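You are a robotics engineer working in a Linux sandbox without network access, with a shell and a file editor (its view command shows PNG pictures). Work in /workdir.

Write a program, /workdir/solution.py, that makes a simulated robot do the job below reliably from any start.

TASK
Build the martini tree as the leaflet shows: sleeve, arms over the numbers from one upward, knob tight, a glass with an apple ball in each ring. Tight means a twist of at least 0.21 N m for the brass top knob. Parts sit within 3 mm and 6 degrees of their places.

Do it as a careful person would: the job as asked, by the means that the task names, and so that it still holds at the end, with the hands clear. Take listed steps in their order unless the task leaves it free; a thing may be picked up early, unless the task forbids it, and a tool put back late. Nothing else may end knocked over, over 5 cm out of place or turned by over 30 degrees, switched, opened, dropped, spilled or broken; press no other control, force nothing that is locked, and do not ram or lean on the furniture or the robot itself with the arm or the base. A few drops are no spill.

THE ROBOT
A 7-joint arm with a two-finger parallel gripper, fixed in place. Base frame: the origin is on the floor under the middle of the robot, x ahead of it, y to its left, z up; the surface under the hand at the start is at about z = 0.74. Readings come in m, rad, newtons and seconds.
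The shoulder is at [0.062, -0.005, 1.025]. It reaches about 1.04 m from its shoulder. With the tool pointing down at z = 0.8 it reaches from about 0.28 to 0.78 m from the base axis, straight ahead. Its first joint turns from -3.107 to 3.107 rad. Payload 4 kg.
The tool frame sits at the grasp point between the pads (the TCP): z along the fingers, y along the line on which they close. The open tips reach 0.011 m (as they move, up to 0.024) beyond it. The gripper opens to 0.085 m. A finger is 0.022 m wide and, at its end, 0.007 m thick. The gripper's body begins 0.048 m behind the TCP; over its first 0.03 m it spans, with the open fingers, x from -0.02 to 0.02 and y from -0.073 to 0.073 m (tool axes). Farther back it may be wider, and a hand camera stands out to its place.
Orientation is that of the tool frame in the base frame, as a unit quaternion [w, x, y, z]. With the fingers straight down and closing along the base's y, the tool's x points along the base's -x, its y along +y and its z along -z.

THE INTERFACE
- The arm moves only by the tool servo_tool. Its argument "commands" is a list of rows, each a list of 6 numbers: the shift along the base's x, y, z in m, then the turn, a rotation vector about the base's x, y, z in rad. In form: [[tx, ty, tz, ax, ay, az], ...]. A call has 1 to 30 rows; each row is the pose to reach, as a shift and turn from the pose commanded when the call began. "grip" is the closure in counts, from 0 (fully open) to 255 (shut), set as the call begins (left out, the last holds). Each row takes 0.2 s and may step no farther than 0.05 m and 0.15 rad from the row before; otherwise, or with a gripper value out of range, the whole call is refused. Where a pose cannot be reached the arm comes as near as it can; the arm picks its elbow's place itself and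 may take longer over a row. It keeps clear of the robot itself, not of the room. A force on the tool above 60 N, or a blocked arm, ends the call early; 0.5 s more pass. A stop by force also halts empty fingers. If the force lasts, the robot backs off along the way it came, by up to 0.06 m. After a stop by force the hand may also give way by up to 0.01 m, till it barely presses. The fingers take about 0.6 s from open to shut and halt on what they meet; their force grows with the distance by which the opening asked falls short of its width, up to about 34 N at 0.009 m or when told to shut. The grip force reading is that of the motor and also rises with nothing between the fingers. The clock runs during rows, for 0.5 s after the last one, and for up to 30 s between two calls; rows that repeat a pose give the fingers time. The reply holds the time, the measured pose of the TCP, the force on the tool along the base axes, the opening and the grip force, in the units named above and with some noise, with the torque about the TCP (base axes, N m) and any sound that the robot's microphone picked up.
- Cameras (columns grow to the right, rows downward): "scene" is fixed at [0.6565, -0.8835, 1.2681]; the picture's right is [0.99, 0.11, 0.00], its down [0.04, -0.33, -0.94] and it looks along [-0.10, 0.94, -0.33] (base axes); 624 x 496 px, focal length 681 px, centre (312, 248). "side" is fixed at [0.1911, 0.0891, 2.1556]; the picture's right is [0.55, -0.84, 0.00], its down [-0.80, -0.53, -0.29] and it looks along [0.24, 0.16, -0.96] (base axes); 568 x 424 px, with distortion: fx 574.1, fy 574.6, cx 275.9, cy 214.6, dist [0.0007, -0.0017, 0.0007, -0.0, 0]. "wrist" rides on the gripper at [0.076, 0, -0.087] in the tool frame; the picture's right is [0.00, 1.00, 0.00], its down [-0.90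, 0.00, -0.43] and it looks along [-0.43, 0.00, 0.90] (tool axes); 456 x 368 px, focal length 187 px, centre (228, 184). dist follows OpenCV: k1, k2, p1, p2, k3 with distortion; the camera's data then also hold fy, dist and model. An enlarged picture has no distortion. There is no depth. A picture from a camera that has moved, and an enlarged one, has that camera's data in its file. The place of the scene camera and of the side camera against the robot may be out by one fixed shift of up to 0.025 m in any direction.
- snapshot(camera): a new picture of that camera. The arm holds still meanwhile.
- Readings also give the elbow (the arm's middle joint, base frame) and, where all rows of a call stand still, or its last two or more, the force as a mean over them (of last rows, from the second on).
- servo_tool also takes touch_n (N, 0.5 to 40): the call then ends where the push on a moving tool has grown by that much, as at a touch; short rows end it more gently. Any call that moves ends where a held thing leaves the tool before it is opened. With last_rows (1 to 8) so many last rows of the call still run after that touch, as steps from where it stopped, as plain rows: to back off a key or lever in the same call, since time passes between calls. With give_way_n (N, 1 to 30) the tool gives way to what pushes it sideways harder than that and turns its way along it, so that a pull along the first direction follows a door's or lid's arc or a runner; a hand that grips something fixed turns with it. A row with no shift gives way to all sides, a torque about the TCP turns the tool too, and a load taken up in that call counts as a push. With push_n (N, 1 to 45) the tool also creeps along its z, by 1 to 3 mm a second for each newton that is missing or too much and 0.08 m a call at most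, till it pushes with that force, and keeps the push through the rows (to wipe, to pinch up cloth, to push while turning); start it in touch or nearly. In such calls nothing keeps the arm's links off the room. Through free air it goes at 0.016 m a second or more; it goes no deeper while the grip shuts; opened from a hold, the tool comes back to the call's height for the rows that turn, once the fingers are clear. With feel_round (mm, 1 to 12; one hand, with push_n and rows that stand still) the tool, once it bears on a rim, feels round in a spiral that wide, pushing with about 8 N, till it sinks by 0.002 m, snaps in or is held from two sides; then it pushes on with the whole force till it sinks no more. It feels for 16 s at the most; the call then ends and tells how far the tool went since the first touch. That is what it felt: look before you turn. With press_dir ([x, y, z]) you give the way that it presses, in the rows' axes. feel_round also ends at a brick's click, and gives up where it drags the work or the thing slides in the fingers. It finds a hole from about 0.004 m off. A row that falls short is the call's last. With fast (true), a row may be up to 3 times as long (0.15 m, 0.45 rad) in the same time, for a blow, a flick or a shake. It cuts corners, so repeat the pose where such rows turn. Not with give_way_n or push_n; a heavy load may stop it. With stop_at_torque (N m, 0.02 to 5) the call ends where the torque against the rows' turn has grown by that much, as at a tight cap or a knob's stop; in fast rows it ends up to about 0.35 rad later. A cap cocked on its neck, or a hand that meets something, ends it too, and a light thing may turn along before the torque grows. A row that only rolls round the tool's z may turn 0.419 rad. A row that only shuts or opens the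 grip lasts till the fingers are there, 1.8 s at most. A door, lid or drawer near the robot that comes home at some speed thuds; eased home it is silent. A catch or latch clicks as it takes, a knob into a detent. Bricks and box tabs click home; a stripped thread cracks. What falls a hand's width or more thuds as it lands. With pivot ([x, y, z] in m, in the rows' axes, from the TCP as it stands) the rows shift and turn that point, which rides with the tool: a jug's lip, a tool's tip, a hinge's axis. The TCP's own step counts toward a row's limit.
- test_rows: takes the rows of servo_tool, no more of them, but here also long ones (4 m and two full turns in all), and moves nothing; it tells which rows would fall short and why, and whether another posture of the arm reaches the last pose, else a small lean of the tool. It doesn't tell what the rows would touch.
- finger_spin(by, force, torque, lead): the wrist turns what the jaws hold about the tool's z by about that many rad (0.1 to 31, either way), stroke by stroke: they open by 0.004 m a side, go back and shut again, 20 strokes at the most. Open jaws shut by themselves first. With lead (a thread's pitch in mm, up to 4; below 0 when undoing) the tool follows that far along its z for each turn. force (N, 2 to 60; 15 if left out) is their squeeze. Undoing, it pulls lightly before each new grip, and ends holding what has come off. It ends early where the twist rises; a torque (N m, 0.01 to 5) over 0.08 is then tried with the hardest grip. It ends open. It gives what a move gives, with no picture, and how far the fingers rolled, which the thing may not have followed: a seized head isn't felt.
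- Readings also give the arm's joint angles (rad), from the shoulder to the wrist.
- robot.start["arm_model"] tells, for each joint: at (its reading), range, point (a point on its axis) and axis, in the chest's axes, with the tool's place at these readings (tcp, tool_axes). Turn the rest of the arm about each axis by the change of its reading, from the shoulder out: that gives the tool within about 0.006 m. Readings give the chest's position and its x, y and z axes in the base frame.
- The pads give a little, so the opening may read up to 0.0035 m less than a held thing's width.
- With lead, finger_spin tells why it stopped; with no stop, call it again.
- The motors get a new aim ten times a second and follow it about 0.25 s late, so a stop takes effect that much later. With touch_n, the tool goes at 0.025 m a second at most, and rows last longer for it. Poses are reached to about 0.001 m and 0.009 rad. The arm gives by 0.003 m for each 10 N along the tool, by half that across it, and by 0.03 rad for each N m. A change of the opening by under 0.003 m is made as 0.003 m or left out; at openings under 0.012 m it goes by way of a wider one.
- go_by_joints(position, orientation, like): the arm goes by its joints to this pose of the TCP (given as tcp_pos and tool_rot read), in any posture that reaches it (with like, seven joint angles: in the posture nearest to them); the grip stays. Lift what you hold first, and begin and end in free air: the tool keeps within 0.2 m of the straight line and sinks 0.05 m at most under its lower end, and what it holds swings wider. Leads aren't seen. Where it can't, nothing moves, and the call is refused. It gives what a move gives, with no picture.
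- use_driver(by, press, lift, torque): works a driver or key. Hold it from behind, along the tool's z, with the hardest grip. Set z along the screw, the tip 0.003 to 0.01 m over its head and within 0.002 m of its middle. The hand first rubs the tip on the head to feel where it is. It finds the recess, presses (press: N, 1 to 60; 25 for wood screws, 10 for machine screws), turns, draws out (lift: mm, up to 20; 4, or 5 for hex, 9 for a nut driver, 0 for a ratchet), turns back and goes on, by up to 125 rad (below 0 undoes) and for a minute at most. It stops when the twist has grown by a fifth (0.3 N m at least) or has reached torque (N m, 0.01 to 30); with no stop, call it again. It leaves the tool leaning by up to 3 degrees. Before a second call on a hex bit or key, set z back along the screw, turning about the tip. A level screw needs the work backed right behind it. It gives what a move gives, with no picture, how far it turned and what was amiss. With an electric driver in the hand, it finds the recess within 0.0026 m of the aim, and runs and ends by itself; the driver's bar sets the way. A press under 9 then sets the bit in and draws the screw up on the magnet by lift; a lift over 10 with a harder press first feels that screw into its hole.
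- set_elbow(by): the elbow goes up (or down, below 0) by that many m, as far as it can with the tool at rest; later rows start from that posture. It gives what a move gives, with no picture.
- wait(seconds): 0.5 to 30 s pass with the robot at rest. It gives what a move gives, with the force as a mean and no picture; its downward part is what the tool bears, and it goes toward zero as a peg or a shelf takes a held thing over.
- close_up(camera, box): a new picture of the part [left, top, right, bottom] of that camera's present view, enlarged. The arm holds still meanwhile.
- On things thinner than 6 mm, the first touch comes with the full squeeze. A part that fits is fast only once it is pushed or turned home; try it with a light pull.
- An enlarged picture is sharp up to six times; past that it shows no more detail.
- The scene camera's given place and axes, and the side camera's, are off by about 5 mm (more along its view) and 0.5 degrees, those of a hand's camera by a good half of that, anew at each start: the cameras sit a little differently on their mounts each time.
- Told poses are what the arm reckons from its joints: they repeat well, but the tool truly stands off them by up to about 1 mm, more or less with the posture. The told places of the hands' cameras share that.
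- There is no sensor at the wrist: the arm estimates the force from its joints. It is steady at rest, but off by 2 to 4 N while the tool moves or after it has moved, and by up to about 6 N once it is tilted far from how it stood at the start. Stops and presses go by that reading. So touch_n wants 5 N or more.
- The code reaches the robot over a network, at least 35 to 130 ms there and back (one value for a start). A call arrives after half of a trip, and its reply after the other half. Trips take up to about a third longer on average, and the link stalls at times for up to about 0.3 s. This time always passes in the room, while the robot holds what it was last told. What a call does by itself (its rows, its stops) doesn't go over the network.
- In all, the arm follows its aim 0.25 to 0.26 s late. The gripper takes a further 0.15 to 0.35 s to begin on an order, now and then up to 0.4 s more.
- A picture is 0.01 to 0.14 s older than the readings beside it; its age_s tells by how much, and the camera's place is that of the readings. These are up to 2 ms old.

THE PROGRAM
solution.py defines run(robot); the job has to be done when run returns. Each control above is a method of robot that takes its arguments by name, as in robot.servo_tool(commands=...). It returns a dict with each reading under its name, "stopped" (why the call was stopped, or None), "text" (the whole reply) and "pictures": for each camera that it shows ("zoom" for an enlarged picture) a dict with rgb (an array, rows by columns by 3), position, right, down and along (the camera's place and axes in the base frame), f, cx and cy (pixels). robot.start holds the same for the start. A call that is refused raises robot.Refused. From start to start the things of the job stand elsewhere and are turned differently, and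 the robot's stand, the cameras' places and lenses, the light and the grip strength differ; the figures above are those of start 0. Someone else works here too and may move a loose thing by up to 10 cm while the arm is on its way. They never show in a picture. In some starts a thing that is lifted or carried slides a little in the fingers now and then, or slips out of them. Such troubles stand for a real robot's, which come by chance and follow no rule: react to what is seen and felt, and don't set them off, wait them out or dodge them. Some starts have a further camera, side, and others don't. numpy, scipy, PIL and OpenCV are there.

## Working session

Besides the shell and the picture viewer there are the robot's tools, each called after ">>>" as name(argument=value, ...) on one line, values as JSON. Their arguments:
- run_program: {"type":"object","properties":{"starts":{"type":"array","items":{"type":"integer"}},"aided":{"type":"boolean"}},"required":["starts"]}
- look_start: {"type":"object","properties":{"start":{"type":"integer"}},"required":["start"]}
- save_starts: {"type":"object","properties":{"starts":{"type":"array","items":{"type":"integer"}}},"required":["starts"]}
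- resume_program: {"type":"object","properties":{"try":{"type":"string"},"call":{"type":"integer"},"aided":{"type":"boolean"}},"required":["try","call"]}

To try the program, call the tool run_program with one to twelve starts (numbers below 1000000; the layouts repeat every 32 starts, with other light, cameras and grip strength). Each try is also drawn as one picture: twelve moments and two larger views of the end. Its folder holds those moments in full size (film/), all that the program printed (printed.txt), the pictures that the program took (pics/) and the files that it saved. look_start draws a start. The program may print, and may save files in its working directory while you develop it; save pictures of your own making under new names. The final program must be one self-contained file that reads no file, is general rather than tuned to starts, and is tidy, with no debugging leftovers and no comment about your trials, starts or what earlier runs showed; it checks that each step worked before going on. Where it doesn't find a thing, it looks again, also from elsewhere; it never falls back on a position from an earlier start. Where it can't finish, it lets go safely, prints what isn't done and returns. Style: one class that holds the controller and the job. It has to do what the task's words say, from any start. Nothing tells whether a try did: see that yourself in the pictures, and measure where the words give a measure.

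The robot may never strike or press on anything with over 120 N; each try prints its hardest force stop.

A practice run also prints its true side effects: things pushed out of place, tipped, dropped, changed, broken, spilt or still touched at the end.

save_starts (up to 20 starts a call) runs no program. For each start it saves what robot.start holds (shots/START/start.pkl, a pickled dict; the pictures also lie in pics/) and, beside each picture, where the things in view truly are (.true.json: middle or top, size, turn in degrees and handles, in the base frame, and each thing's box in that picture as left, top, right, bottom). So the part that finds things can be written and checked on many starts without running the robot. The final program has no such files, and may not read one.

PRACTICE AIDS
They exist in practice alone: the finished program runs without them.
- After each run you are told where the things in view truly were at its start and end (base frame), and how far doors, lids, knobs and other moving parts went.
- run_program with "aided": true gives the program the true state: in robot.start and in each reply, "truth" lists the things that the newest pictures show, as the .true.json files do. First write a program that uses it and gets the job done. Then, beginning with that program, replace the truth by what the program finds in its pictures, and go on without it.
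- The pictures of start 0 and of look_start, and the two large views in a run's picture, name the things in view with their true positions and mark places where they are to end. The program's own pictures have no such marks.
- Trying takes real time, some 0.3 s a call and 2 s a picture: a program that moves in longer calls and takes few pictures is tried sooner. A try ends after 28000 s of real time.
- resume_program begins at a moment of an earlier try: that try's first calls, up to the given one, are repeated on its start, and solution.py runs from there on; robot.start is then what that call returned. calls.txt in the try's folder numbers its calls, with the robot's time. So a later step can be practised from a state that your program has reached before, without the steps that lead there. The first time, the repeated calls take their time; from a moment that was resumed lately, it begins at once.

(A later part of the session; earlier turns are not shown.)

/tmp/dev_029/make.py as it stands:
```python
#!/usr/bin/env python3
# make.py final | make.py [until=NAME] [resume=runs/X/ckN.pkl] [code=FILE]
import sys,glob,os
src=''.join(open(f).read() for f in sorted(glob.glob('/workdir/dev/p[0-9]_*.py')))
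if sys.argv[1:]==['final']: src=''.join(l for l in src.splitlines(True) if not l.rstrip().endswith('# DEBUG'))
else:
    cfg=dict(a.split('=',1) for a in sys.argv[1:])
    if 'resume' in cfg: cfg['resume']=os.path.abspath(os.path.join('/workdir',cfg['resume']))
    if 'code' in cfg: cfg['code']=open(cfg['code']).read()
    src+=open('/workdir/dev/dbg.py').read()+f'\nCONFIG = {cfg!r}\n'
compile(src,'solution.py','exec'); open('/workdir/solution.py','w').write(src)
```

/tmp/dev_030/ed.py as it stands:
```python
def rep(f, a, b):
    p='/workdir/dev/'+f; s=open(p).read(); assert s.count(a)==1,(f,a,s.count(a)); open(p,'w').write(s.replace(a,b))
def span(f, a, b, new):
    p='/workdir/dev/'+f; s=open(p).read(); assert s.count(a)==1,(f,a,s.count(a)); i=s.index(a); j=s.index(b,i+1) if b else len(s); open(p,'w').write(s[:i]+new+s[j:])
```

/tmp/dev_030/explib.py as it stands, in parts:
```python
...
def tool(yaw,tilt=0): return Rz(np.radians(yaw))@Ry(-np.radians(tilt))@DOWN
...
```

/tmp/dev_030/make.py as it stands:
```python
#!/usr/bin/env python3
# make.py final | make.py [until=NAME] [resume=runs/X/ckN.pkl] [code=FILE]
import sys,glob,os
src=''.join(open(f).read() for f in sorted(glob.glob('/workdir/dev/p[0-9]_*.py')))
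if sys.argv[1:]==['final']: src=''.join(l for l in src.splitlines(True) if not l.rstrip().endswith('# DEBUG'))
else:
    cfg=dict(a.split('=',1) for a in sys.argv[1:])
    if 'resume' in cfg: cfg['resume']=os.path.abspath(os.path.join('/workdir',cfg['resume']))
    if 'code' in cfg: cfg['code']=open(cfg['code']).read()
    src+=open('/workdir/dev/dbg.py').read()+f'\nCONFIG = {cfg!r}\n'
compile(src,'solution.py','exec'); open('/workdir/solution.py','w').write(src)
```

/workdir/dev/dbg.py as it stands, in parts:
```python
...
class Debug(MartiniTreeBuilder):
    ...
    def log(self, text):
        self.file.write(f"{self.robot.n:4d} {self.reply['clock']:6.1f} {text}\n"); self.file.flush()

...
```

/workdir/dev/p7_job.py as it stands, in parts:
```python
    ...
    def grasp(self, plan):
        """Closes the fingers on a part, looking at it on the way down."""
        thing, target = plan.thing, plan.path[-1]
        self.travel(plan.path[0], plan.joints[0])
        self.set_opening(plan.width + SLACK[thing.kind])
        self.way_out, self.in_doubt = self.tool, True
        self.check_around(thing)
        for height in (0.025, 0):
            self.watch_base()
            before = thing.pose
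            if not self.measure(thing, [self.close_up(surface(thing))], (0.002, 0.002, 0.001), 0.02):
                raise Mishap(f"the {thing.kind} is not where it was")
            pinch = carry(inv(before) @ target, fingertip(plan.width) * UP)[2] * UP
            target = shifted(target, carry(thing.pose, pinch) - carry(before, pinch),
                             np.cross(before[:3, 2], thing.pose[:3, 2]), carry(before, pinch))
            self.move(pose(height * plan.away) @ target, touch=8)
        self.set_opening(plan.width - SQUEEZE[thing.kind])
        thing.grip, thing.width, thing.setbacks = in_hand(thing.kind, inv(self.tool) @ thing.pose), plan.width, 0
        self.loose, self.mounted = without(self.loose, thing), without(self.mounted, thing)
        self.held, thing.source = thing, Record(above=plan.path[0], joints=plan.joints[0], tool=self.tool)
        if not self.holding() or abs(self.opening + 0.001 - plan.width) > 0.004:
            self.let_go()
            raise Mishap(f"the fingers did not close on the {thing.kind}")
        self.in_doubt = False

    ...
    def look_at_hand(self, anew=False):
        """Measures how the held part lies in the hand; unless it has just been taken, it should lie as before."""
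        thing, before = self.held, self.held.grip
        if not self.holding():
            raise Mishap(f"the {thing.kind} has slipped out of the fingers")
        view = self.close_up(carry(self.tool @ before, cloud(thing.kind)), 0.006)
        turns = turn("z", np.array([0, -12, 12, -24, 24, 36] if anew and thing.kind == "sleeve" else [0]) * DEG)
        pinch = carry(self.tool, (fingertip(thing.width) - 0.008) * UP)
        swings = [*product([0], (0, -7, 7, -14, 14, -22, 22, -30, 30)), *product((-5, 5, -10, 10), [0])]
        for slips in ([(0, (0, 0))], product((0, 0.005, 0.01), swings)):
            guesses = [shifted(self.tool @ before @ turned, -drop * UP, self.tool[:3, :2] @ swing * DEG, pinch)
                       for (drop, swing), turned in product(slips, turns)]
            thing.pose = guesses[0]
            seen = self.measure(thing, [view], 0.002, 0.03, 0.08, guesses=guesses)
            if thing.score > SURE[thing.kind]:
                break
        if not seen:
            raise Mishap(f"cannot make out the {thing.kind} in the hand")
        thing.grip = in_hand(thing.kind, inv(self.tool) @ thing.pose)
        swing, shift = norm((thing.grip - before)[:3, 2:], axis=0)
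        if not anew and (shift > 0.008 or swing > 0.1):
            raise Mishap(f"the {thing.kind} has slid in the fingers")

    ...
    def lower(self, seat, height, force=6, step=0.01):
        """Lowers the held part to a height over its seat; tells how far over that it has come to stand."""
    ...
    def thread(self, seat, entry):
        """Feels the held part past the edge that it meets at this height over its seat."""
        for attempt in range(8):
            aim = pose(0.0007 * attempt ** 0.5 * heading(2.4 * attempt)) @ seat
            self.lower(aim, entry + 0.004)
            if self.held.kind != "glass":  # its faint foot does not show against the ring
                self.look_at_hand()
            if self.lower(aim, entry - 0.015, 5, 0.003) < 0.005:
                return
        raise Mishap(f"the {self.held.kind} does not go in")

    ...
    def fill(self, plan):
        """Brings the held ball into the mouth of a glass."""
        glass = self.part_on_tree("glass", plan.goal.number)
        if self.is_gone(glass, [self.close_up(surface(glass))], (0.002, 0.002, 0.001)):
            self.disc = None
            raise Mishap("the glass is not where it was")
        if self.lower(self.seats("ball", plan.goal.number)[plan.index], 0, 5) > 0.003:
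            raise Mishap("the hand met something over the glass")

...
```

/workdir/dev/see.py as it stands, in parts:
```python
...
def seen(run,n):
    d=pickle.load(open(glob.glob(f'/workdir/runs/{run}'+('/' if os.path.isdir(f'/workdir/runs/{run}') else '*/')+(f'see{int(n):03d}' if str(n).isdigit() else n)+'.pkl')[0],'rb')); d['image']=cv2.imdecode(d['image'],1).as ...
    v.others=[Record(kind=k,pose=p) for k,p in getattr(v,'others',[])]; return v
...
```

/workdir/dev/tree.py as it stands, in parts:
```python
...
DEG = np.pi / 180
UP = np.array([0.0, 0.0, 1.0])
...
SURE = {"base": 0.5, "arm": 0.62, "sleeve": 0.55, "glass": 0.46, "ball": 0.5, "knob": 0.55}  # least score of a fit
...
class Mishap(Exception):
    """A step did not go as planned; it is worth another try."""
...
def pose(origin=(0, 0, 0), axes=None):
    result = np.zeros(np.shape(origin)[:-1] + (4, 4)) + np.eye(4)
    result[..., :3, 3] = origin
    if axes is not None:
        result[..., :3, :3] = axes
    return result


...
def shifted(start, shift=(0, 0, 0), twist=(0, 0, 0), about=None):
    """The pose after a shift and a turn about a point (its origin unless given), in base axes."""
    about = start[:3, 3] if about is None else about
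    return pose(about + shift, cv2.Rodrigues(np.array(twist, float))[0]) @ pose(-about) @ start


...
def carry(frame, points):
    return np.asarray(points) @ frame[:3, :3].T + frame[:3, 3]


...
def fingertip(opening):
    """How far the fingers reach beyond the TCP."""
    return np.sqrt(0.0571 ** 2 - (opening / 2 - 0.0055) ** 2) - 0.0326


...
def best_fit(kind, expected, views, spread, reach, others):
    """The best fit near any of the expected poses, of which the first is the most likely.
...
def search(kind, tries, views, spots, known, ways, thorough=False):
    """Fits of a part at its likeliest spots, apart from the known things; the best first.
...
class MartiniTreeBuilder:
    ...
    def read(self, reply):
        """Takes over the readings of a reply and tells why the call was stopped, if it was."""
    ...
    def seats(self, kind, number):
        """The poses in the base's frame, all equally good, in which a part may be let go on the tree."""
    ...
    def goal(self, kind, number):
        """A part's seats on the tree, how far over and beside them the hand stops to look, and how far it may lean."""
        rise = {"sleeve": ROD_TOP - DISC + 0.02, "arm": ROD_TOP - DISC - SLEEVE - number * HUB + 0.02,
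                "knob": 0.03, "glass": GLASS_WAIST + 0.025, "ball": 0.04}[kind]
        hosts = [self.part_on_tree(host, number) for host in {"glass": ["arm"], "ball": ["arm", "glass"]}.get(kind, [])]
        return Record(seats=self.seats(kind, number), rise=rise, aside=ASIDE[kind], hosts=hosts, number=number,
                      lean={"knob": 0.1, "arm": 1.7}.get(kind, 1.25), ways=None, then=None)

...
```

```bash
cd /workdir; export OMP_NUM_THREADS=1; dev/lg 040_start49 228 245 200; python dev/see.py 040_start49 30-33 57-58
```

```text
 229 355.2 sv [0. 0. 0. 0. 0. 0.] {'grip': 138} -> p[250.1 372.7 864.7] F[-0.7 2. 0.6] w39.2/0
 230 355.9 SEE 29 arm 0.75 d[ 0.4 -0.1 0. ] r[ 0. 0. -0.] at[208.8 316.9 747.1] tilt 0.2
 232 355.9 SEE 30 arm 0.84 d[-0.2 0.4 0.4] r[1.4 1.3 0.3] at[248.4 364.7 747.4] tilt 1.8
 233 355.9 sv [ 0.5 0.1 -54.6 22.9 23. -3.1] {'touch_n': 8} -> p[250.6 373.1 809.8] F[-1.2 0.9 1.2] w39.2/0
 235 360.0 SEE 31 arm 0.84 d[-0.3 1.3 0.6] r[ 2.4 0.5 -0.5] at[248.2 365.9 748. ] tilt 4.0
 236 360.0 sv [ 0. -0.3 -24. 43.9 10.2 0.6] {'touch_n': 8} -> p[250.8 372.4 785.9] F[2.4 1.8 1.6] w39.2/0
 237 362.2 sv [0. 0. 0. 0. 0. 0.] {'grip': 255} -> p[250.3 373.5 786.4] F[0.2 2.6 2.3] w28.0/20
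 238 363.4 sv [ 0.2 -0. 79.9 0.8 -0.5 1.3] {} -> p[250.2 373.1 865.7] F[-0.4 0.6 0.3] w28.0/21
 239 365.6 SEE 32 arm(held) 0.71 d[-0.8 -0.2 -0.1] r[-0.4 3.5 -0.1] at[247.3 365.4 827.2] tilt 6.3
 239 365.6 CHECKPOINT ck239 STEP arm 2 held arm
 244 371.4 SEE 33 arm(held) 0.66 d[ 1.1 -1.3 -0.3] r[-0.1 -0. -1.2] at[468.9 289.1 996.2] tilt 0.1
```

View /workdir/dev/t.png

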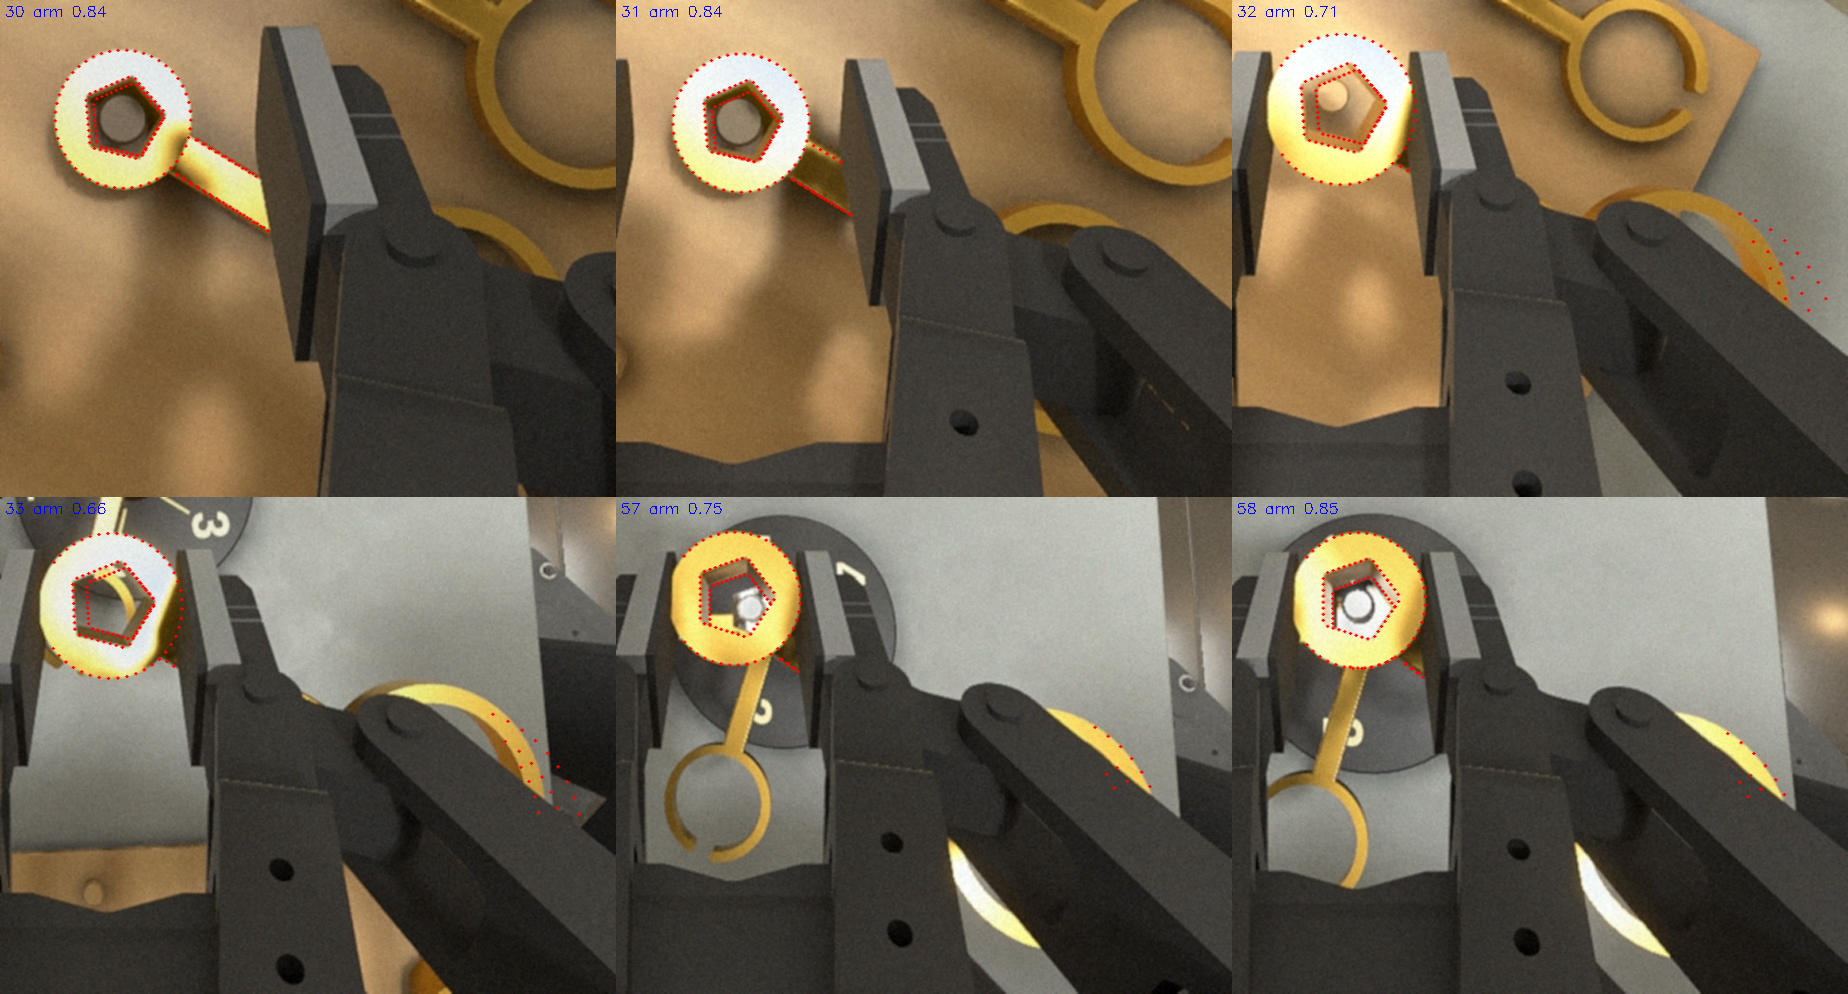

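```bash
cd /workdir; export OMP_NUM_THREADS=1; cat > dev/t_a.py <<'EOF'
exec(open('/workdir/dev/see.py').read().split("if __name__")[0])
import time
run='040_start49'
for n in (30,31):
    v=seen(run,n)
    for tilt in (0.02,0.01,0.005):
        first=seen(run,30).before
        f=best_fit('arm',[first],[v],np.r_[0.002,0.002,0.001,tilt,tilt,0.05],0.004,v.others)
        print(n,tilt,round(f.score,2),np.degrees(np.arccos(f.pose[2,2])).round(1))
for n in (32,33,35,36,37,38,44,47,53):
    v=seen(run,n)
    pinch=carry(v.tool,(fingertip(0.028)-0.008)*UP)
    swings=[*product([0], (0, -7, 7, -14, 14)), *product((-5, 5, -10, 10), [0])]
    g=[shifted(v.before,0*UP,v.tool[:3,:2]@s*DEG,pinch) for s in swings]
    t=time.time()
    res=[]
    for s,gg in zip(swings,g):
        f=best_fit('arm',[gg],[v],np.r_[0.002,0.002,0.002,0.03,0.03,0.08],0.004,v.others)
        gr=inv(v.tool)@f.pose
        res.append(f'{f.score:.2f}/{np.degrees(np.arcsin(gr[1,2])):.1f}/{np.degrees(np.arcsin(gr[0,2])):.1f}')
    gr=inv(v.tool)@v.after
    print(n,f'{v.score:.2f}/{np.degrees(np.arcsin(gr[1,2])):.1f}/{np.degrees(np.arcsin(gr[0,2])):.1f} |',' '.join(res))
v=seen(run,58); gr=inv(v.tool)@v.after; print(f'{v.score:.2f}/{np.degrees(np.arcsin(gr[1,2])):.1f}/{np.degrees(np.arcsin(gr[0,2])):.1f}')
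EOF
python dev/t_a.py; cat dev/p3_grip.py | sed -n 1,45p; grep -n "^SURE\|^SLACK\|^SQUEEZE\|^PIVOT" dev/p*.py
```

```text
30 0.02 0.84 1.8
30 0.01 0.79 1.1
30 0.005 0.74 0.4
31 0.02 0.86 1.0
31 0.01 0.86 0.4
31 0.005 0.85 0.3
32 0.71/-3.4/35.0 | 0.70/-3.4/35.0 0.69/1.4/42.9 0.81/2.4/32.6 0.58/1.9/47.5 0.71/-2.0/24.4 0.70/-3.6/34.8 0.84/2.5/32.9 0.70/-5.9/34.5 0.70/8.0/35.8
33 0.66/-3.5/34.9 | 0.66/-3.5/34.9 0.62/-1.8/41.5 0.66/-1.5/28.4 0.57/-2.9/45.9 0.67/-1.0/25.0 0.65/-6.9/35.0 0.79/2.3/33.2 0.66/-9.1/35.4 0.79/2.6/33.3
35 0.65/-3.7/35.1 | 0.66/-3.8/34.9 0.64/-3.8/40.0 0.70/-2.3/28.4 0.56/-3.9/46.4 0.69/-0.9/25.2 0.65/-8.1/34.1 0.73/2.1/33.0 0.68/-9.4/35.3 0.75/2.3/33.0
36 0.67/-7.0/34.7 | 0.67/-7.0/34.8 0.65/-5.2/39.7 0.71/-4.5/30.2 0.59/-5.5/45.9 0.71/-1.5/24.2 0.72/-7.7/35.2 0.75/2.1/32.9 0.74/-9.4/35.6 0.77/2.6/33.3
37 0.69/-6.8/33.3 | 0.69/-6.4/33.4 0.68/-6.9/38.1 0.70/-3.6/30.0 0.61/-7.7/45.9 0.71/-5.8/23.9 0.74/-9.9/35.3 0.72/-0.5/36.0 0.72/-11.2/34.7 0.71/-0.3/36.0
38 0.71/-7.4/34.7 | 0.71/-7.4/34.7 0.72/-6.6/35.3 0.68/-4.1/27.8 0.64/-6.8/45.4 0.69/-5.8/22.7 0.71/-9.3/34.5 0.77/-0.9/33.6 0.71/-12.6/33.5 0.80/-0.9/32.1
44 0.74/-6.6/39.1 | 0.74/-6.6/39.2 0.72/-8.1/40.3 0.78/-5.1/31.2 0.66/-7.7/47.4 0.70/-7.5/25.8 0.75/-8.3/36.6 0.84/-1.0/38.4 0.75/-10.0/36.5 0.85/-0.9/38.5
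47 0.73/-7.0/38.8 | 0.72/-7.0/38.9 0.67/-5.3/43.1 0.67/-5.3/31.8 0.66/-7.1/47.2 0.65/-6.2/27.2 0.75/-7.9/37.4 0.72/-1.2/38.5 0.73/-10.5/38.5 0.67/-1.3/38.9
53 0.76/-6.2/39.0 | 0.75/-6.2/39.0 0.72/-4.0/42.0 0.69/-5.2/31.4 0.67/-6.3/47.3 0.64/-4.1/26.2 0.78/-8.1/37.3 0.75/-1.4/39.3 0.78/-9.6/36.4 0.75/-1.2/39.3
0.85/-1.4/41.1


# ------------------------------------------------------------------------------------------- grips

# Where a part may be held: height on its axis, width there, depth behind the fingertips, and cost.
HOLDS = {"sleeve": [(0.052, 0.028, 0.009, 0), (0.052, 0.028, 0.0045, 0.3), (0.035, 0.028, 0.0045, 0.8)],
         "arm": [(0.0235, 0.028, 0.009, 0), (0.0235, 0.028, 0.0045, 1), (0.012, 0.028, 0.0045, 2)],
         "knob": [(0.022, 0.030, 0.009, 0), (0.022, 0.030, 0.004, 0.3), (0.006, 0.024, 0.004, 1.5)],
         "glass": [(RIM, 0.056, 0.008, 0), (0.026, 0.006, 0.0045, 4)],
         "ball": [(0, 0.022, 0.0035, 0), (0, 0.022, 0.002, 1)]}
END_HOLDS = {"sleeve": [(0.035, 0.070, 0.0045, 3)], "arm": [(0.014, 0.028, 0.0045, 3)],  # by their two ends
             "knob": [(0.0175, 0.035, 0.0045, 3)]}
# The cost of leaning the tool from that axis by so many degrees; above zero the camera comes towards the axis.
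LEANS = {"sleeve": {-72: 2.5, -48: 1.5, -36: 1.5, 0: 2.5, 36: 1.2, 48: 0.6, 60: 0, 72: 1, 84: 2.5},
         "arm": {-60: 2.5, -36: 1.5, -24: 1.5, 0: 0.6, 36: 0, 48: 0.1, 60: 0.6, 72: 2.5},
         "knob": {-72: 2, -48: 1, 0: 0, 48: 0.5, 72: 2},
         "glass": {-60: 2.5, 0: 0, 24: 0.2, 48: 0.6, 60: 1.2, 84: 2.5},
         "ball": {-48: 2.4, 0: 0, 48: 2}}
SQUEEZE = {"sleeve": OPEN, "arm": OPEN, "knob": OPEN, "glass": 0.0075, "ball": 0.004}  # asked for, under the width
SLACK = {"sleeve": 0.011, "arm": 0.011, "knob": 0.011, "glass": 0.012, "ball": 0.008}  # to come to a part or leave it
ASIDE = {"sleeve": 0.045, "arm": 0.048, "knob": 0.08, "glass": 0.06, "ball": 0}  # to look past a held part at its seat
LIFT = 0.08  # how far the hand comes straight to a part, and takes it off
AROUND = turn("z", np.arange(24) * 15 * DEG)
PLAY = turn("z", np.array([0, -2.5, 2.5]) * DEG)  # how an arm may stand on the rod
END_FOR_END = pose(SLEEVE * UP) @ turn("x", np.pi)


def holds(thing, leans):
    """The tool poses in a thing's frame at which it can be gripped from above, with widths and costs."""
    ways = [(hold, turn("x", np.array([90, -90]) * DEG)) for hold in END_HOLDS.get(thing.kind, [])]
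    upward = thing.pose[2]
    ways += [(hold, turn("z", np.arctan2(upward[1], upward[0])) @ AROUND) for hold in HOLDS[thing.kind]]
    rows = []
    for ((height, width, depth, cost), closings), lean in product(ways, leans):
        tools = pose(height * UP) @ closings @ turn("y", lean * DEG) @ POINT_DOWN
        if thing.kind == "sleeve":
            tools = np.concatenate([tools, END_FOR_END @ tools])
        rising, sideways, downward = (upward @ tools)[:, :3].T
        by_the_corner = 0.007 * rising[:, None] * (depth < 0.005) * (1, 0, 0)  # keeps a leaning pad off the table
        tools = tools @ pose(by_the_corner + (depth - fingertip(width)) * UP)
        costs = cost + np.interp(lean, *zip(*LEANS[thing.kind].items())) + 4 * abs(sideways)
        rows += [(tools[i], width, costs[i]) for i in np.flatnonzero((abs(sideways) < 0.6) & (downward < -0.2))]
    return rows


dev/p1_head.py:35:SURE = {"base": 0.5, "arm": 0.62, "sleeve": 0.55, "glass": 0.46, "ball": 0.5, "knob": 0.55}  # least score of a fit
dev/p1_head.py:51:PIVOT = {"base": DISC, "sleeve": SLEEVE / 2, "arm": HUB / 2, "knob": 0.018, "glass": GLASS_WAIST, "ball": 0}  # of a fit
dev/p3_grip.py:19:SQUEEZE = {"sleeve": OPEN, "arm": OPEN, "knob": OPEN, "glass": 0.0075, "ball": 0.004}  # asked for, under the width
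dev/p3_grip.py:20:SLACK = {"sleeve": 0.011, "arm": 0.011, "knob": 0.011, "glass": 0.012, "ball": 0.008}  # to come to a part or leave it
```

```bash
cd /workdir; cat dev/p6_plan.py
```

```text
    # ----------------------------------------------------------------------------------- planning

    def undone(self):
        done = [(thing.kind, thing.number) for thing in self.mounted]
        return [step for step in STEPS if step not in done]

    def part_on_tree(self, kind, number):
        return next(thing for thing in self.mounted if thing.kind == kind and thing.number == number)

    def seats(self, kind, number):
        """The poses in the base's frame, all equally good, in which a part may be let go on the tree."""
        if kind == "sleeve":
            return np.array([pose(DISC * UP) @ turn("z", angle) @ end
                             for angle in self.numbers for end in (np.eye(4), END_FOR_END)])
        if kind == "arm":
            return pose((DISC + SLEEVE + number * HUB) * UP) @ turn("z", self.numbers[[number]])
        if kind == "knob":
            return pose(ROD_TOP * UP) @ AROUND
        if kind == "glass":
            ring = carry(self.part_on_tree("arm", number).seat, (RING_AT, 0, RING_TOP))
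            return pose(ring - GLASS_WAIST * UP) @ AROUND
        mouth = carry(self.part_on_tree("glass", number).seat, RIM * UP)
        return np.array([pose(mouth + (0.006 + abs(lean) * 0.0003) * UP) @ around @ turn("y", lean * DEG)
                         for lean in (0, 15, 30, -15, -30) for around in AROUND])

    def goal(self, kind, number):
        """A part's seats on the tree, how far over and beside them the hand stops to look, and how far it may lean."""
        rise = {"sleeve": ROD_TOP - DISC + 0.02, "arm": ROD_TOP - DISC - SLEEVE - number * HUB + 0.02,
                "knob": 0.03, "glass": GLASS_WAIST + 0.025, "ball": 0.04}[kind]
        hosts = [self.part_on_tree(host, number) for host in {"glass": ["arm"], "ball": ["arm", "glass"]}.get(kind, [])]
        return Record(seats=self.seats(kind, number), rise=rise, aside=ASIDE[kind], hosts=hosts, number=number,
                      lean={"knob": 0.1, "arm": 1.7}.get(kind, 1.25), ways=None, then=None)

    def parking(self, kind, then=None, ways=PARKED):
        """Seats on the bare table where a part can be set down for a new grip; they lead on to a goal, if given."""
        reach = norm((cloud(kind) - MIDDLE[kind]), axis=1).max() + 0.015
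        spots = self.bare[self.bare[:, 3] > reach, :3]
        spots = spots[norm(spots - self.base.pose[:3, 3], axis=1) > CROWN + reach]
        others = self.obstacles(self.tree() + [thing for thing in self.loose if thing.kind != kind])
        room = others.query(spots + 0.02 * UP, distance_upper_bound=0.2)[0].clip(0, reach + 0.08)
        merit = room - 0.6 * abs(norm(spots[:, :2], axis=1) - 0.52) + self.random.normal(0, 0.003, len(spots))
        merit[room < reach] = -np.inf
        seats = []
        for _ in range(3):
            if np.isfinite(merit.max(initial=-np.inf)):
                spot = spots[merit.argmax()]
                merit[norm(spots - spot, axis=1) < 0.12] = -np.inf
                seats.extend(inv(self.base.pose) @ pose(spot) @ resting_poses(kind, ways[kind]))
        seats = np.reshape(seats, (-1, 1, 4, 4)) @ (AROUND[:1] if kind == "arm" else AROUND)
        return Record(seats=seats.reshape(-1, 4, 4), rise=0.06, aside=0, hosts=[], lean=1.25,
                      ways=ways, then=then, verdicts={})

    def leads_on(self, kind, seat, goal):
        """Whether a part that is parked in this seat, or a little beside it, can be taken on to where it belongs."""
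        key = tuple(seat[:3, :3].round(2)[:, 2 * (kind != "arm"):].ravel()), tuple(carry(seat, MIDDLE[kind]).round(2))
        if key not in goal.verdicts:
            parked = self.base.pose @ seat
            places = (shifted(parked, aside * unit(parked[:3, 3] * (1, 1, 0))) for aside in (0.02, -0.02))
            goal.verdicts[key] = all(self.plan_pick(Record(kind=kind, pose=place), goal.then, enough=1)
                                     for place in places)
        return goal.verdicts[key]

    def whim(self, count):
        """Random costs that grow with the setbacks, so that what went wrong is not done the same way again."""
        return self.random.uniform(0, np.clip(self.setbacks - 1, 0, 4), count)

    def tightness(self, thing, width, path, joints, near, far):
        """The cost of a path for how close the hand comes to the things far, that it has no business with."""
        opening = width + SLACK[thing.kind]
        spare = 0.0015 * (thing is not self.held)  # for a grip that turns out otherwise than planned
        if self.headroom(path, width) < 0.0005 + spare or self.elbow_room(joints, far) < FOREARM:
            return np.inf
        tools = between(path)
        tools = tools[np.argsort(tools[:, 2, 3])]
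        room = self.clearance(tools, opening, far, 0.02)
        if room < 0.0015 + spare or self.clearance(tools, opening, near, 0.004) < 0.001 + spare:
            return np.inf
        return 4 * (1 - room / 0.02) ** 2

    @staticmethod
    def brushes(kind, frames, obstacles):
        """Whether a part touches the obstacles in any of these poses."""
        points = np.vstack([carry(frame, cloud(kind)) for frame in frames])
        return obstacles.query(points, distance_upper_bound=0.004)[0].min() < 0.002

    def plan_placing(self, thing, grip, width, goal, joints, limit=np.inf):
        """The cheapest way to take a part, held in this grip, to one of a goal's seats and to let go; or None."""
        indices = np.flatnonzero(suits(goal, goal.seats, grip))
        if not len(indices):
            return None
        seats = goal.seats[indices]
        tools = self.base.pose @ seats @ inv(grip)
        backward = unit(np.cross(tools[:, :3, 1], UP)) - tools[:, :3, 2] * (1, 1, 0)
        lookout = pose(goal.rise * UP + goal.aside * backward) @ tools
        setting = swinging_down(self.base.pose @ seats) @ tools if goal.ways is ON_ITS_RING else [tools]
        paths = np.stack([lookout, lifted(tools, goal.rise), lifted(tools, goal.rise / 2), *setting,
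                          setting[-1] @ pose(-0.07 * UP)], 1)
        joints, costs = postures(paths, joints)
        costs += 3 * (1 - abs(seats[:, 2, 2])) ** 0.5 + 5 * abs(tools[:, 2, 1]) + self.whim(len(costs))
        near = self.obstacles(goal.hosts, [])
        far = self.obstacles(without(self.tree() + self.loose, thing, *goal.hosts))
        around = far if goal.ways else self.obstacles(without(self.loose, thing))
        best = None
        for i in np.argsort(costs):
            if costs[i] >= limit:
                break
            cost = costs[i] + self.tightness(thing, width, paths[i], joints[i], near, far)
            if (cost < limit and not self.brushes(thing.kind, [lookout[i] @ grip], far)
                    and not self.brushes(thing.kind, lifted(tools[i] @ grip, np.c_[[0, 0.02, 0.05]]), around)
                    and (goal.then is None or self.leads_on(thing.kind, seats[i], goal))):
                best = Record(cost=cost, index=indices[i], seat=seats[i], path=paths[i], joints=joints[i], goal=goal)
                limit = cost - 0.3
        return best

    def plan_pick(self, thing, goal, limit=np.inf, enough=5):
        """The cheapest grip on a part with which it can be taken to a goal; or None."""
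        attitudes = goal.seats[np.unique(goal.seats[:, 2, :3].round(2), axis=0, return_index=True)[1]]
        options = [Record(grip=grip, width=width, cost=cost + extra, away=away, tool=thing.pose @ tool)
                   for tool, width, cost in holds(thing, np.arange(-168, 181, 12) if goal.lean > 0.2 else [0])
                   if suits(goal, attitudes, grip := in_hand(thing.kind, inv(tool))).any()
                   for away, extra in ways_off(thing.pose @ tool)]
        if not options:
            return None
        paths = np.array([pose(np.outer((LIFT, LIFT / 2, 0), option.away)) @ option.tool for option in options])
        joints, costs = postures(paths, self.joints)
        costs += [option.cost for option in options] + self.whim(len(costs))
        near = self.obstacles([thing], [])
        far = self.obstacles(without(self.tree() + self.loose, thing))
        best = None
        for i in np.argsort(costs):
            if costs[i] + 0.6 >= limit or not enough:
                break
            option = options[i]
            cost = costs[i] + self.tightness(thing, option.width, paths[i], joints[i], near, far)
            if cost + 0.6 < limit and (any(part is thing for part in self.mounted) or not self.brushes(
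                    thing.kind, pose(np.outer(np.linspace(0.02, LIFT, 7), option.away)) @ thing.pose, far)):
                placing = self.plan_placing(thing, option.grip, option.width, goal, joints[i, 0], limit - cost)
                if placing:
                    best = Record(cost=cost + placing.cost, thing=thing, width=option.width, away=option.away,
                                  path=paths[i], joints=joints[i], placing=placing)
                    limit, enough = best.cost, enough - 1
        return best

    def goals(self, kind):
        """Where a part is to go if it is due; failing that, where it can be set down to be gripped anew."""
        due, number = self.undone()[0]
        if kind == due:
            seat = self.goal(kind, number)
            halfway = self.parking(kind, seat)
            goals = [seat, halfway, self.parking(kind, halfway)]
            if kind == "arm":
                turning = self.parking(kind, None, ON_ITS_RING)
                goals = [seat, turning, halfway, self.parking(kind, turning)]
            yield from goals
            self.setbacks += 1
        yield self.parking(kind)

    def choose(self):
        """The best plan to pick up a loose part of the kind that is due, or first one that is in the way."""
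        due, centre = self.undone()[0][0], self.base.pose[:3, 3]
        wanted = [thing for thing in self.loose if thing.kind == due]
        under_crown = [thing for thing in self.loose if norm((surface(thing) - centre)[:, :2], axis=1).min() < CROWN]
        near = [thing for thing in self.loose if any(0 < norm(middle(thing) - middle(one)) < 0.12 for one in wanted)]
        for things, kind in product((under_crown * (due == "arm"), wanted, near), KIT):
            things = [thing for thing in things if thing.kind == kind]
            for goal in self.goals(kind) if things else ():
                best = None
                for thing in things:
                    best = self.plan_pick(thing, goal, best.cost if best else np.inf) or best
                if best:
                    return best
        self.in_doubt = True
        raise Mishap(f"found no {due} that can be gripped")
```

```bash
cd /workdir; export OMP_NUM_THREADS=1; cat > dev/t_a.py <<'EOF'
exec(open('/workdir/dev/see.py').read().split("if __name__")[0])
import time,re
for run in sys.argv[1:]:
    for line in open(f'/workdir/runs/{run}/log.txt'):
        m=re.search(r'SEE (\d+) (\w+)\(held\) ([\d.]+)',line)
        if not m or m[2]=='ball': continue
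        n,kind,score=int(m[1]),m[2],float(m[3])
        if score>SURE[kind]+0.18: continue
        v=seen(run,n)
        pinch=carry(v.tool,(fingertip(v.opening)-0.008)*UP)
        swings=[*product([0], (0, -7, 7, -14, 14)), *product((-5, 5, -10, 10), [0])]
        g=[shifted(v.before,0*UP,v.tool[:3,:2]@s*DEG,pinch) for s in swings]
        t=time.time()
        f=best_fit(kind,g,[v],np.r_[0.002,0.002,0.002,0.03,0.03,0.08],0.004,v.others)
        ch=np.degrees(norm(f.pose[:3,2]-v.after[:3,2]))
        print(run,n,kind,f'{score:.2f} -> {f.score:.2f} tilt change {ch:.1f} shift {norm(f.pose[:3,3]-v.after[:3,3])*1000:.1f} t {time.time()-t:.1f}','***' if ch>1.5 else '',flush=True)
EOF
(python dev/t_a.py 040_start46 040_start32 040_start37 040_start41 > /tmp/a1.txt &  python dev/t_a.py 040_start49 040_start34 040_start53 040_start36 > /tmp/a2.txt; wait); cat /tmp/a1.txt /tmp/a2.txt | awk '{print $3}' | sort | uniq -c; grep -h '\*\*\*' /tmp/a1.txt /tmp/a2.txt; head -5 /tmp/a1.txt;  dev/lg 040_start46 556 572 200
```

```text
 557 958.0 sv [0. 0. 0. 0. 0. 0.] {'grip': 51} -> p[863.4 171.7 915.2] F[ 0.5 0.4 -0.7] w67.5/0
 560 958.7 SEE 97 glass 0.82 d[ 0. -0.6 0.3] r[-0.4 0.5 0. ] at[869.3 173.2 739. ] tilt 0.3
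 561 958.7 sv [ 0.3 0.3 -54.7 -9.2 7.3 -0.3] {'touch_n': 8} -> p[863.4 172.7 860.5] F[ 1.4 -1.8 -1.5] w68.0/0
 563 962.1 SEE 98 glass 0.82 d[-0. -0.1 -0. ] r[-0.1 0.2 0. ] at[869.1 173. 739. ] tilt 0.5
 564 962.1 sv [ 0.1 -0.1 -25. -0.9 2.7 -0.7] {'touch_n': 8} -> p[863.8 172.6 834.9] F[ 1.7 -2.9 0. ] w67.5/0
 565 964.3 sv [0. 0. 0. 0. 0. 0.] {'grip': 110} -> p[864. 172.4 836.2] F[ 0.1 -2.5 0.4] w55.3/27
 566 965.5 sv [ 0.2 -0.1 79.6 -0.4 0.2 1.5] {} -> p[864.1 172.2 915. ] F[ 0.3 -1. -1.5] w54.5/22
 567 968.1 SEE 99 glass(held) 0.69 d[-0.7 2.5 0.5] r[-0.7 -0.5 0.1] at[869. 174.5 818.3] tilt 0.9
 567 968.1 CHECKPOINT ck567 STEP glass 3 held glassTraceback (most recent call last):
  File "/workdir/dev/t_a.py", line 14, in <module>
    f=best_fit(kind,g,[v],np.r_[0.002,0.002,0.002,0.03,0.03,0.08],0.004,v.others)
  File "/workdir/dev/tree.py", line 563, in best_fit
    best = max((fit(kind, frame, views, stages, others) for frame, stages in ways), key=merit)
  File "/workdir/dev/tree.py", line 563, in <genexpr>
    best = max((fit(kind, frame, views, stages, others) for frame, stages in ways), key=merit)
                ~~~^^^^^^^^^^^^^^^^^^^^^^^^^^^^^^^^^^^^
  File "/workdir/dev/tree.py", line 546, in fit
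    sights = [(view, visible_outline(view, kind, frame_of(start), others), frame_of, play) for view in views]
                     ~~~~~~~~~~~~~~~^^^^^^^^^^^^^^^^^^^^^^^^^^^^^^^^^^^^^
  File "/workdir/dev/tree.py", line 474, in visible_outline
    if not in_sight(view, carry(frame, cloud(kind)[::12])).any():
                                       ~~~~~^^^^^^
  File "/workdir/dev/tree.py", line 230, in cloud
    points += [line((0.012, y, height), (0.062, y, height), 0.003)[:, :3] for y in (-BAR, BAR)]
               ~~~~^^^^^^^^^^^^^^^^^^^^^^^^^^^^^^^^^^^^^^^^^^^^^^^
TypeError: 'str' object is not callable
Traceback (most recent call last):
  File "/workdir/dev/t_a.py", line 14, in <module>
    f=best_fit(kind,g,[v],np.r_[0.002,0.002,0.002,0.03,0.03,0.08],0.004,v.others)
  File "/workdir/dev/tree.py", line 563, in best_fit
    best = max((fit(kind, frame, views, stages, others) for frame, stages in ways), key=merit)
  File "/workdir/dev/tree.py", line 563, in <genexpr>
    best = max((fit(kind, frame, views, stages, others) for frame, stages in ways), key=merit)
                ~~~^^^^^^^^^^^^^^^^^^^^^^^^^^^^^^^^^^^^
  File "/workdir/dev/tree.py", line 546, in fit
    sights = [(view, visible_outline(view, kind, frame_of(start), others), frame_of, play) for view in views]
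                     ~~~~~~~~~~~~~~~^^^^^^^^^^^^^^^^^^^^^^^^^^^^^^^^^^^^^
  File "/workdir/dev/tree.py", line 474, in visible_outline
    if not in_sight(view, carry(frame, cloud(kind)[::12])).any():
                                       ~~~~~^^^^^^
  File "/workdir/dev/tree.py", line 230, in cloud
    points += [line((0.012, y, height), (0.062, y, height), 0.003)[:, :3] for y in (-BAR, BAR)]
               ~~~~^^^^^^^^^^^^^^^^^^^^^^^^^^^^^^^^^^^^^^^^^^^^^^^
TypeError: 'str' object is not callable
```

```bash
cd /workdir; export OMP_NUM_THREADS=1; sed -i 's/for line in open/for row in open/; s/,line)$/,row)/' dev/t_a.py
(python dev/t_a.py 040_start46 040_start32 040_start37 040_start41 > /tmp/a1.txt &  python dev/t_a.py 040_start49 040_start34 040_start53 040_start36 > /tmp/a2.txt; wait); cat /tmp/a1.txt /tmp/a2.txt | awk '{print $3}' | sort | uniq -c; grep -h '\*\*\*' /tmp/a1.txt /tmp/a2.txt; head -5 /tmp/a1.txt;  dev/lg 040_start46 568 582 200; python dev/see.py 040_start46 98-103
```

```text
     52 arm
     27 glass
      5 knob
040_start46 100 glass 0.60 -> 0.70 tilt change 16.5 shift 22.2 t 0.6 ***
040_start49 32 arm 0.71 -> 0.84 tilt change 6.2 shift 3.0 t 0.6 ***
040_start49 35 arm 0.65 -> 0.75 tilt change 6.4 shift 3.1 t 0.7 ***
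040_start49 36 arm 0.67 -> 0.77 tilt change 9.7 shift 4.6 t 0.7 ***
040_start49 44 arm 0.74 -> 0.85 tilt change 5.8 shift 2.8 t 0.6 ***
040_start49 52 arm 0.70 -> 0.74 tilt change 4.2 shift 2.0 t 0.7 ***
040_start49 55 arm 0.75 -> 0.82 tilt change 4.9 shift 2.3 t 0.7 ***
040_start49 251 glass 0.54 -> 0.64 tilt change 4.2 shift 5.2 t 0.6 ***
040_start46 14 arm 0.80 -> 0.81 tilt change 0.0 shift 0.0 t 0.7 
040_start46 61 knob 0.72 -> 0.72 tilt change 0.0 shift 0.0 t 0.5 
040_start46 88 glass 0.64 -> 0.63 tilt change 0.0 shift 0.0 t 0.7 
040_start46 93 glass 0.63 -> 0.63 tilt change 0.0 shift 0.0 t 0.8 
040_start46 95 glass 0.63 -> 0.62 tilt change 0.0 shift 0.1 t 0.8 
 573 979.4 SEE 100 glass(held) 0.60 d[-1.4 -0.6 -1.6] r[-0.5 -3.3 0. ] at[499.3 392.2 937. ] tilt 3.4
 574 979.4 SEE 101 arm 0.87 d[-0.2 -1.1 0.1] r[ 0. 0. -0.2] at[539.5 234. 906.5] tilt 0.2
 575 979.4 sv [ 46.1 -74. 2.4 8.4 59.3 -1.1] {'touch_n': 8} -> p[ 539.1 323.5 1037.7] F[ 0.3 -1.5 -0.1] w54.0/20
 576 984.5 sv [ 0.1 0. -21. -1. 0.8 -0.2] {'touch_n': 6} -> p[ 539.2 323.5 1017. ] F[ 0.9 -0.3 -1.1] w54.0/20
 577 986.1 sv [ 0.1 0. -19.1 -0.5 0.5 -0.1] {'touch_n': 5} -> p[ 539.4 323.4 1011.4] F[ 0.8 -1.4 2.8] w54.0/20 STOP row 4: 
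 578 987.5 sv [ 0.9 0.3 5.1 -1.5 1.4 -2.1] {'touch_n': 6} -> p[ 540.4 324.2 1016.5] F[ 0. -1.6 0.1] w54.0/21
 579 988.6 sv [ -0. -0.1 -19. 1.1 -1. 1.6] {'touch_n': 5} -> p[ 540.6 324.4 1010.9] F[ 2.2 -1.7 0.3] w54.0/20 STOP row 5: 
 580 990.2 sv [-1.9 -0.3 5.6 1.9 -2.3 5.1] {'touch_n': 6} -> p[ 538.6 323.8 1016.6] F[ 1.2 -1.8 -2. ] w54.0/20
 581 991.1 sv [ 0. 0.1 -19. 0.6 -0.3 -1.3] {'touch_n': 5} -> p[ 538.7 323.9 1011.3] F[ 2.3 -0.8 0.2] w54.0/20 STOP row 4: 
 582 992.6 sv [ 1.2 -1.5 5.2 2.7 -3.8 -3.6] {'touch_n': 6} -> p[ 539.7 322.4 1016.8] F[ 1.2 -0.3 0.6] w54.0/20
```

View /workdir/dev/t.png

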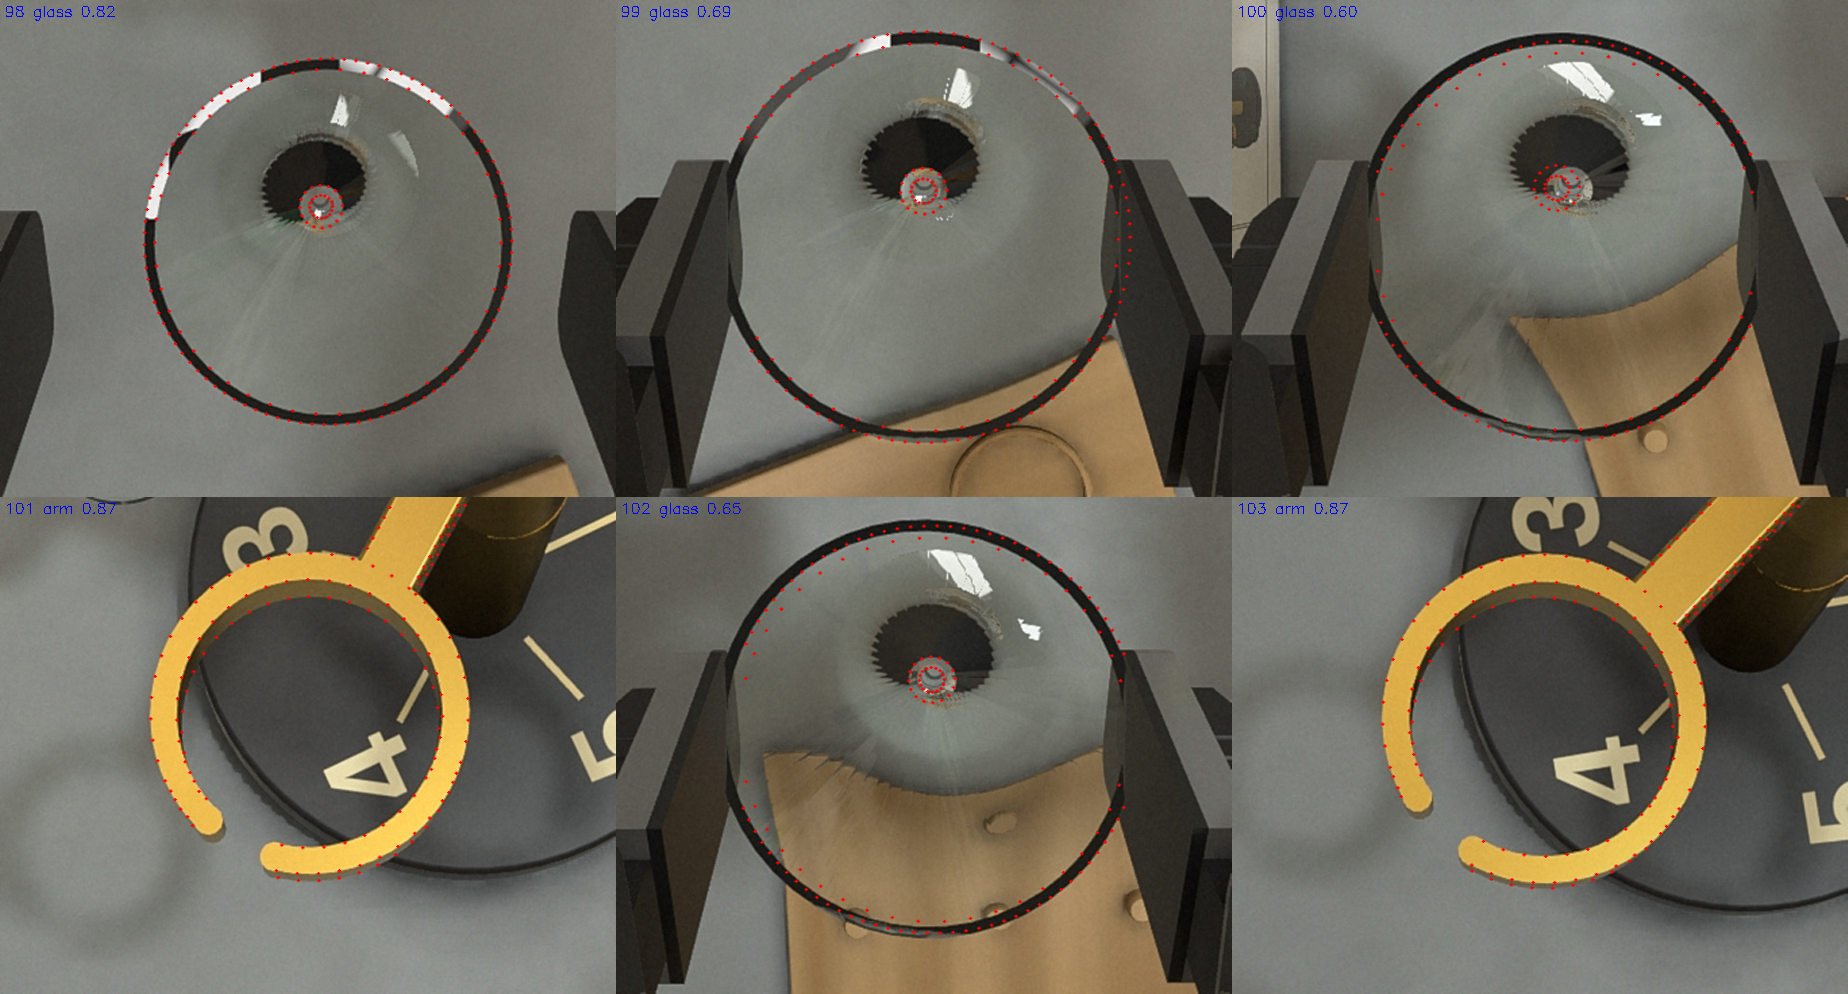

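```bash
cd /workdir; export OMP_NUM_THREADS=1; cat > /tmp/e15.py <<'EOF'
exec(open('/workdir/dev/ed.py').read())
rep('p7_job.py','''            if thing.score > SURE[thing.kind]:
                break
''','''            if thing.score > (0.8 if thing.kind == "arm" else SURE[thing.kind]):  # an arm's tilt may show in little
                break
''')
rep('p7_job.py','''(0.002, 0.002, 0.001), 0.02):
                raise Mishap(f"the {thing.kind} is not where it was")''','''(0.002, 0.002, 0.001), 0.012):
                raise Mishap(f"the {thing.kind} is not where it was")''')
rep('p7_job.py','''            if self.lower(aim, entry - 0.015, 5, 0.003) < 0.005:
                return
''','''            short = self.lower(aim, entry - 0.015, 5, 0.003)
            if short < 0.005 or short < 0.009 and self.lower(aim, entry - 0.015, 8, 0.003) < 0.005:
                return
''')
rep('p7_job.py','''        if self.lower(self.seats("ball", plan.goal.number)[plan.index], 0, 5) > 0.003:
''','''        seat = self.seats("ball", plan.goal.number)[plan.index]
        if all(self.lower(seat, 0, force) > 0.003 for force in (5, 7)):
''')
EOF
python /tmp/e15.py; python dev/make.py; sed -i 's/^        swings=.*/        swings=[*product([0], (0, -7, 7, -14, 14, -22, 22, -30, 30)), *product((-5, 5, -10, 10), [0])]/; s/^        g=.*/        g=[shifted(v.before,-d*UP,v.tool[:3,:2]@s*DEG,pinch) for d,s in product((0,0.005,0.01),swings)]/; s/m\[2\]==.ball./m[2]!="arm"/' dev/t_a.py
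(python dev/t_a.py 040_start46 040_start32 040_start37 040_start41 039_start9 039_start20 > /tmp/a1.txt &  python dev/t_a.py 040_start49 040_start34 040_start53 040_start36 039_start2 > /tmp/a2.txt; wait); cat /tmp/a1.txt /tmp/a2.txt | wc -l; grep -h '\*\*\*' /tmp/a1.txt /tmp/a2.txt; head -3 /tmp/a1.txt
```

```text
55
040_start49 32 arm 0.71 -> 0.84 tilt change 6.2 shift 3.0 t 1.8 ***
040_start49 35 arm 0.65 -> 0.75 tilt change 6.4 shift 3.1 t 2.3 ***
040_start49 36 arm 0.67 -> 0.77 tilt change 9.7 shift 4.6 t 2.1 ***
040_start49 44 arm 0.74 -> 0.85 tilt change 5.8 shift 2.8 t 2.1 ***
040_start49 52 arm 0.70 -> 0.74 tilt change 4.2 shift 2.0 t 2.1 ***
040_start49 55 arm 0.75 -> 0.82 tilt change 4.9 shift 2.3 t 2.0 ***
040_start46 14 arm 0.80 -> 0.81 tilt change 0.0 shift 0.0 t 1.8 
040_start32 14 arm 0.80 -> 0.80 tilt change 0.1 shift 0.1 t 1.8 
040_start32 28 arm 0.79 -> 0.79 tilt change 0.0 shift 0.0 t 2.2 
```

```bash
cd /workdir; awk 'length>120' dev/p7_job.py; free -m
```

```text
               total        used        free      shared  buff/cache   available
Mem:            3984         395        3386          13         475        3588
Swap:              0           0           0
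```

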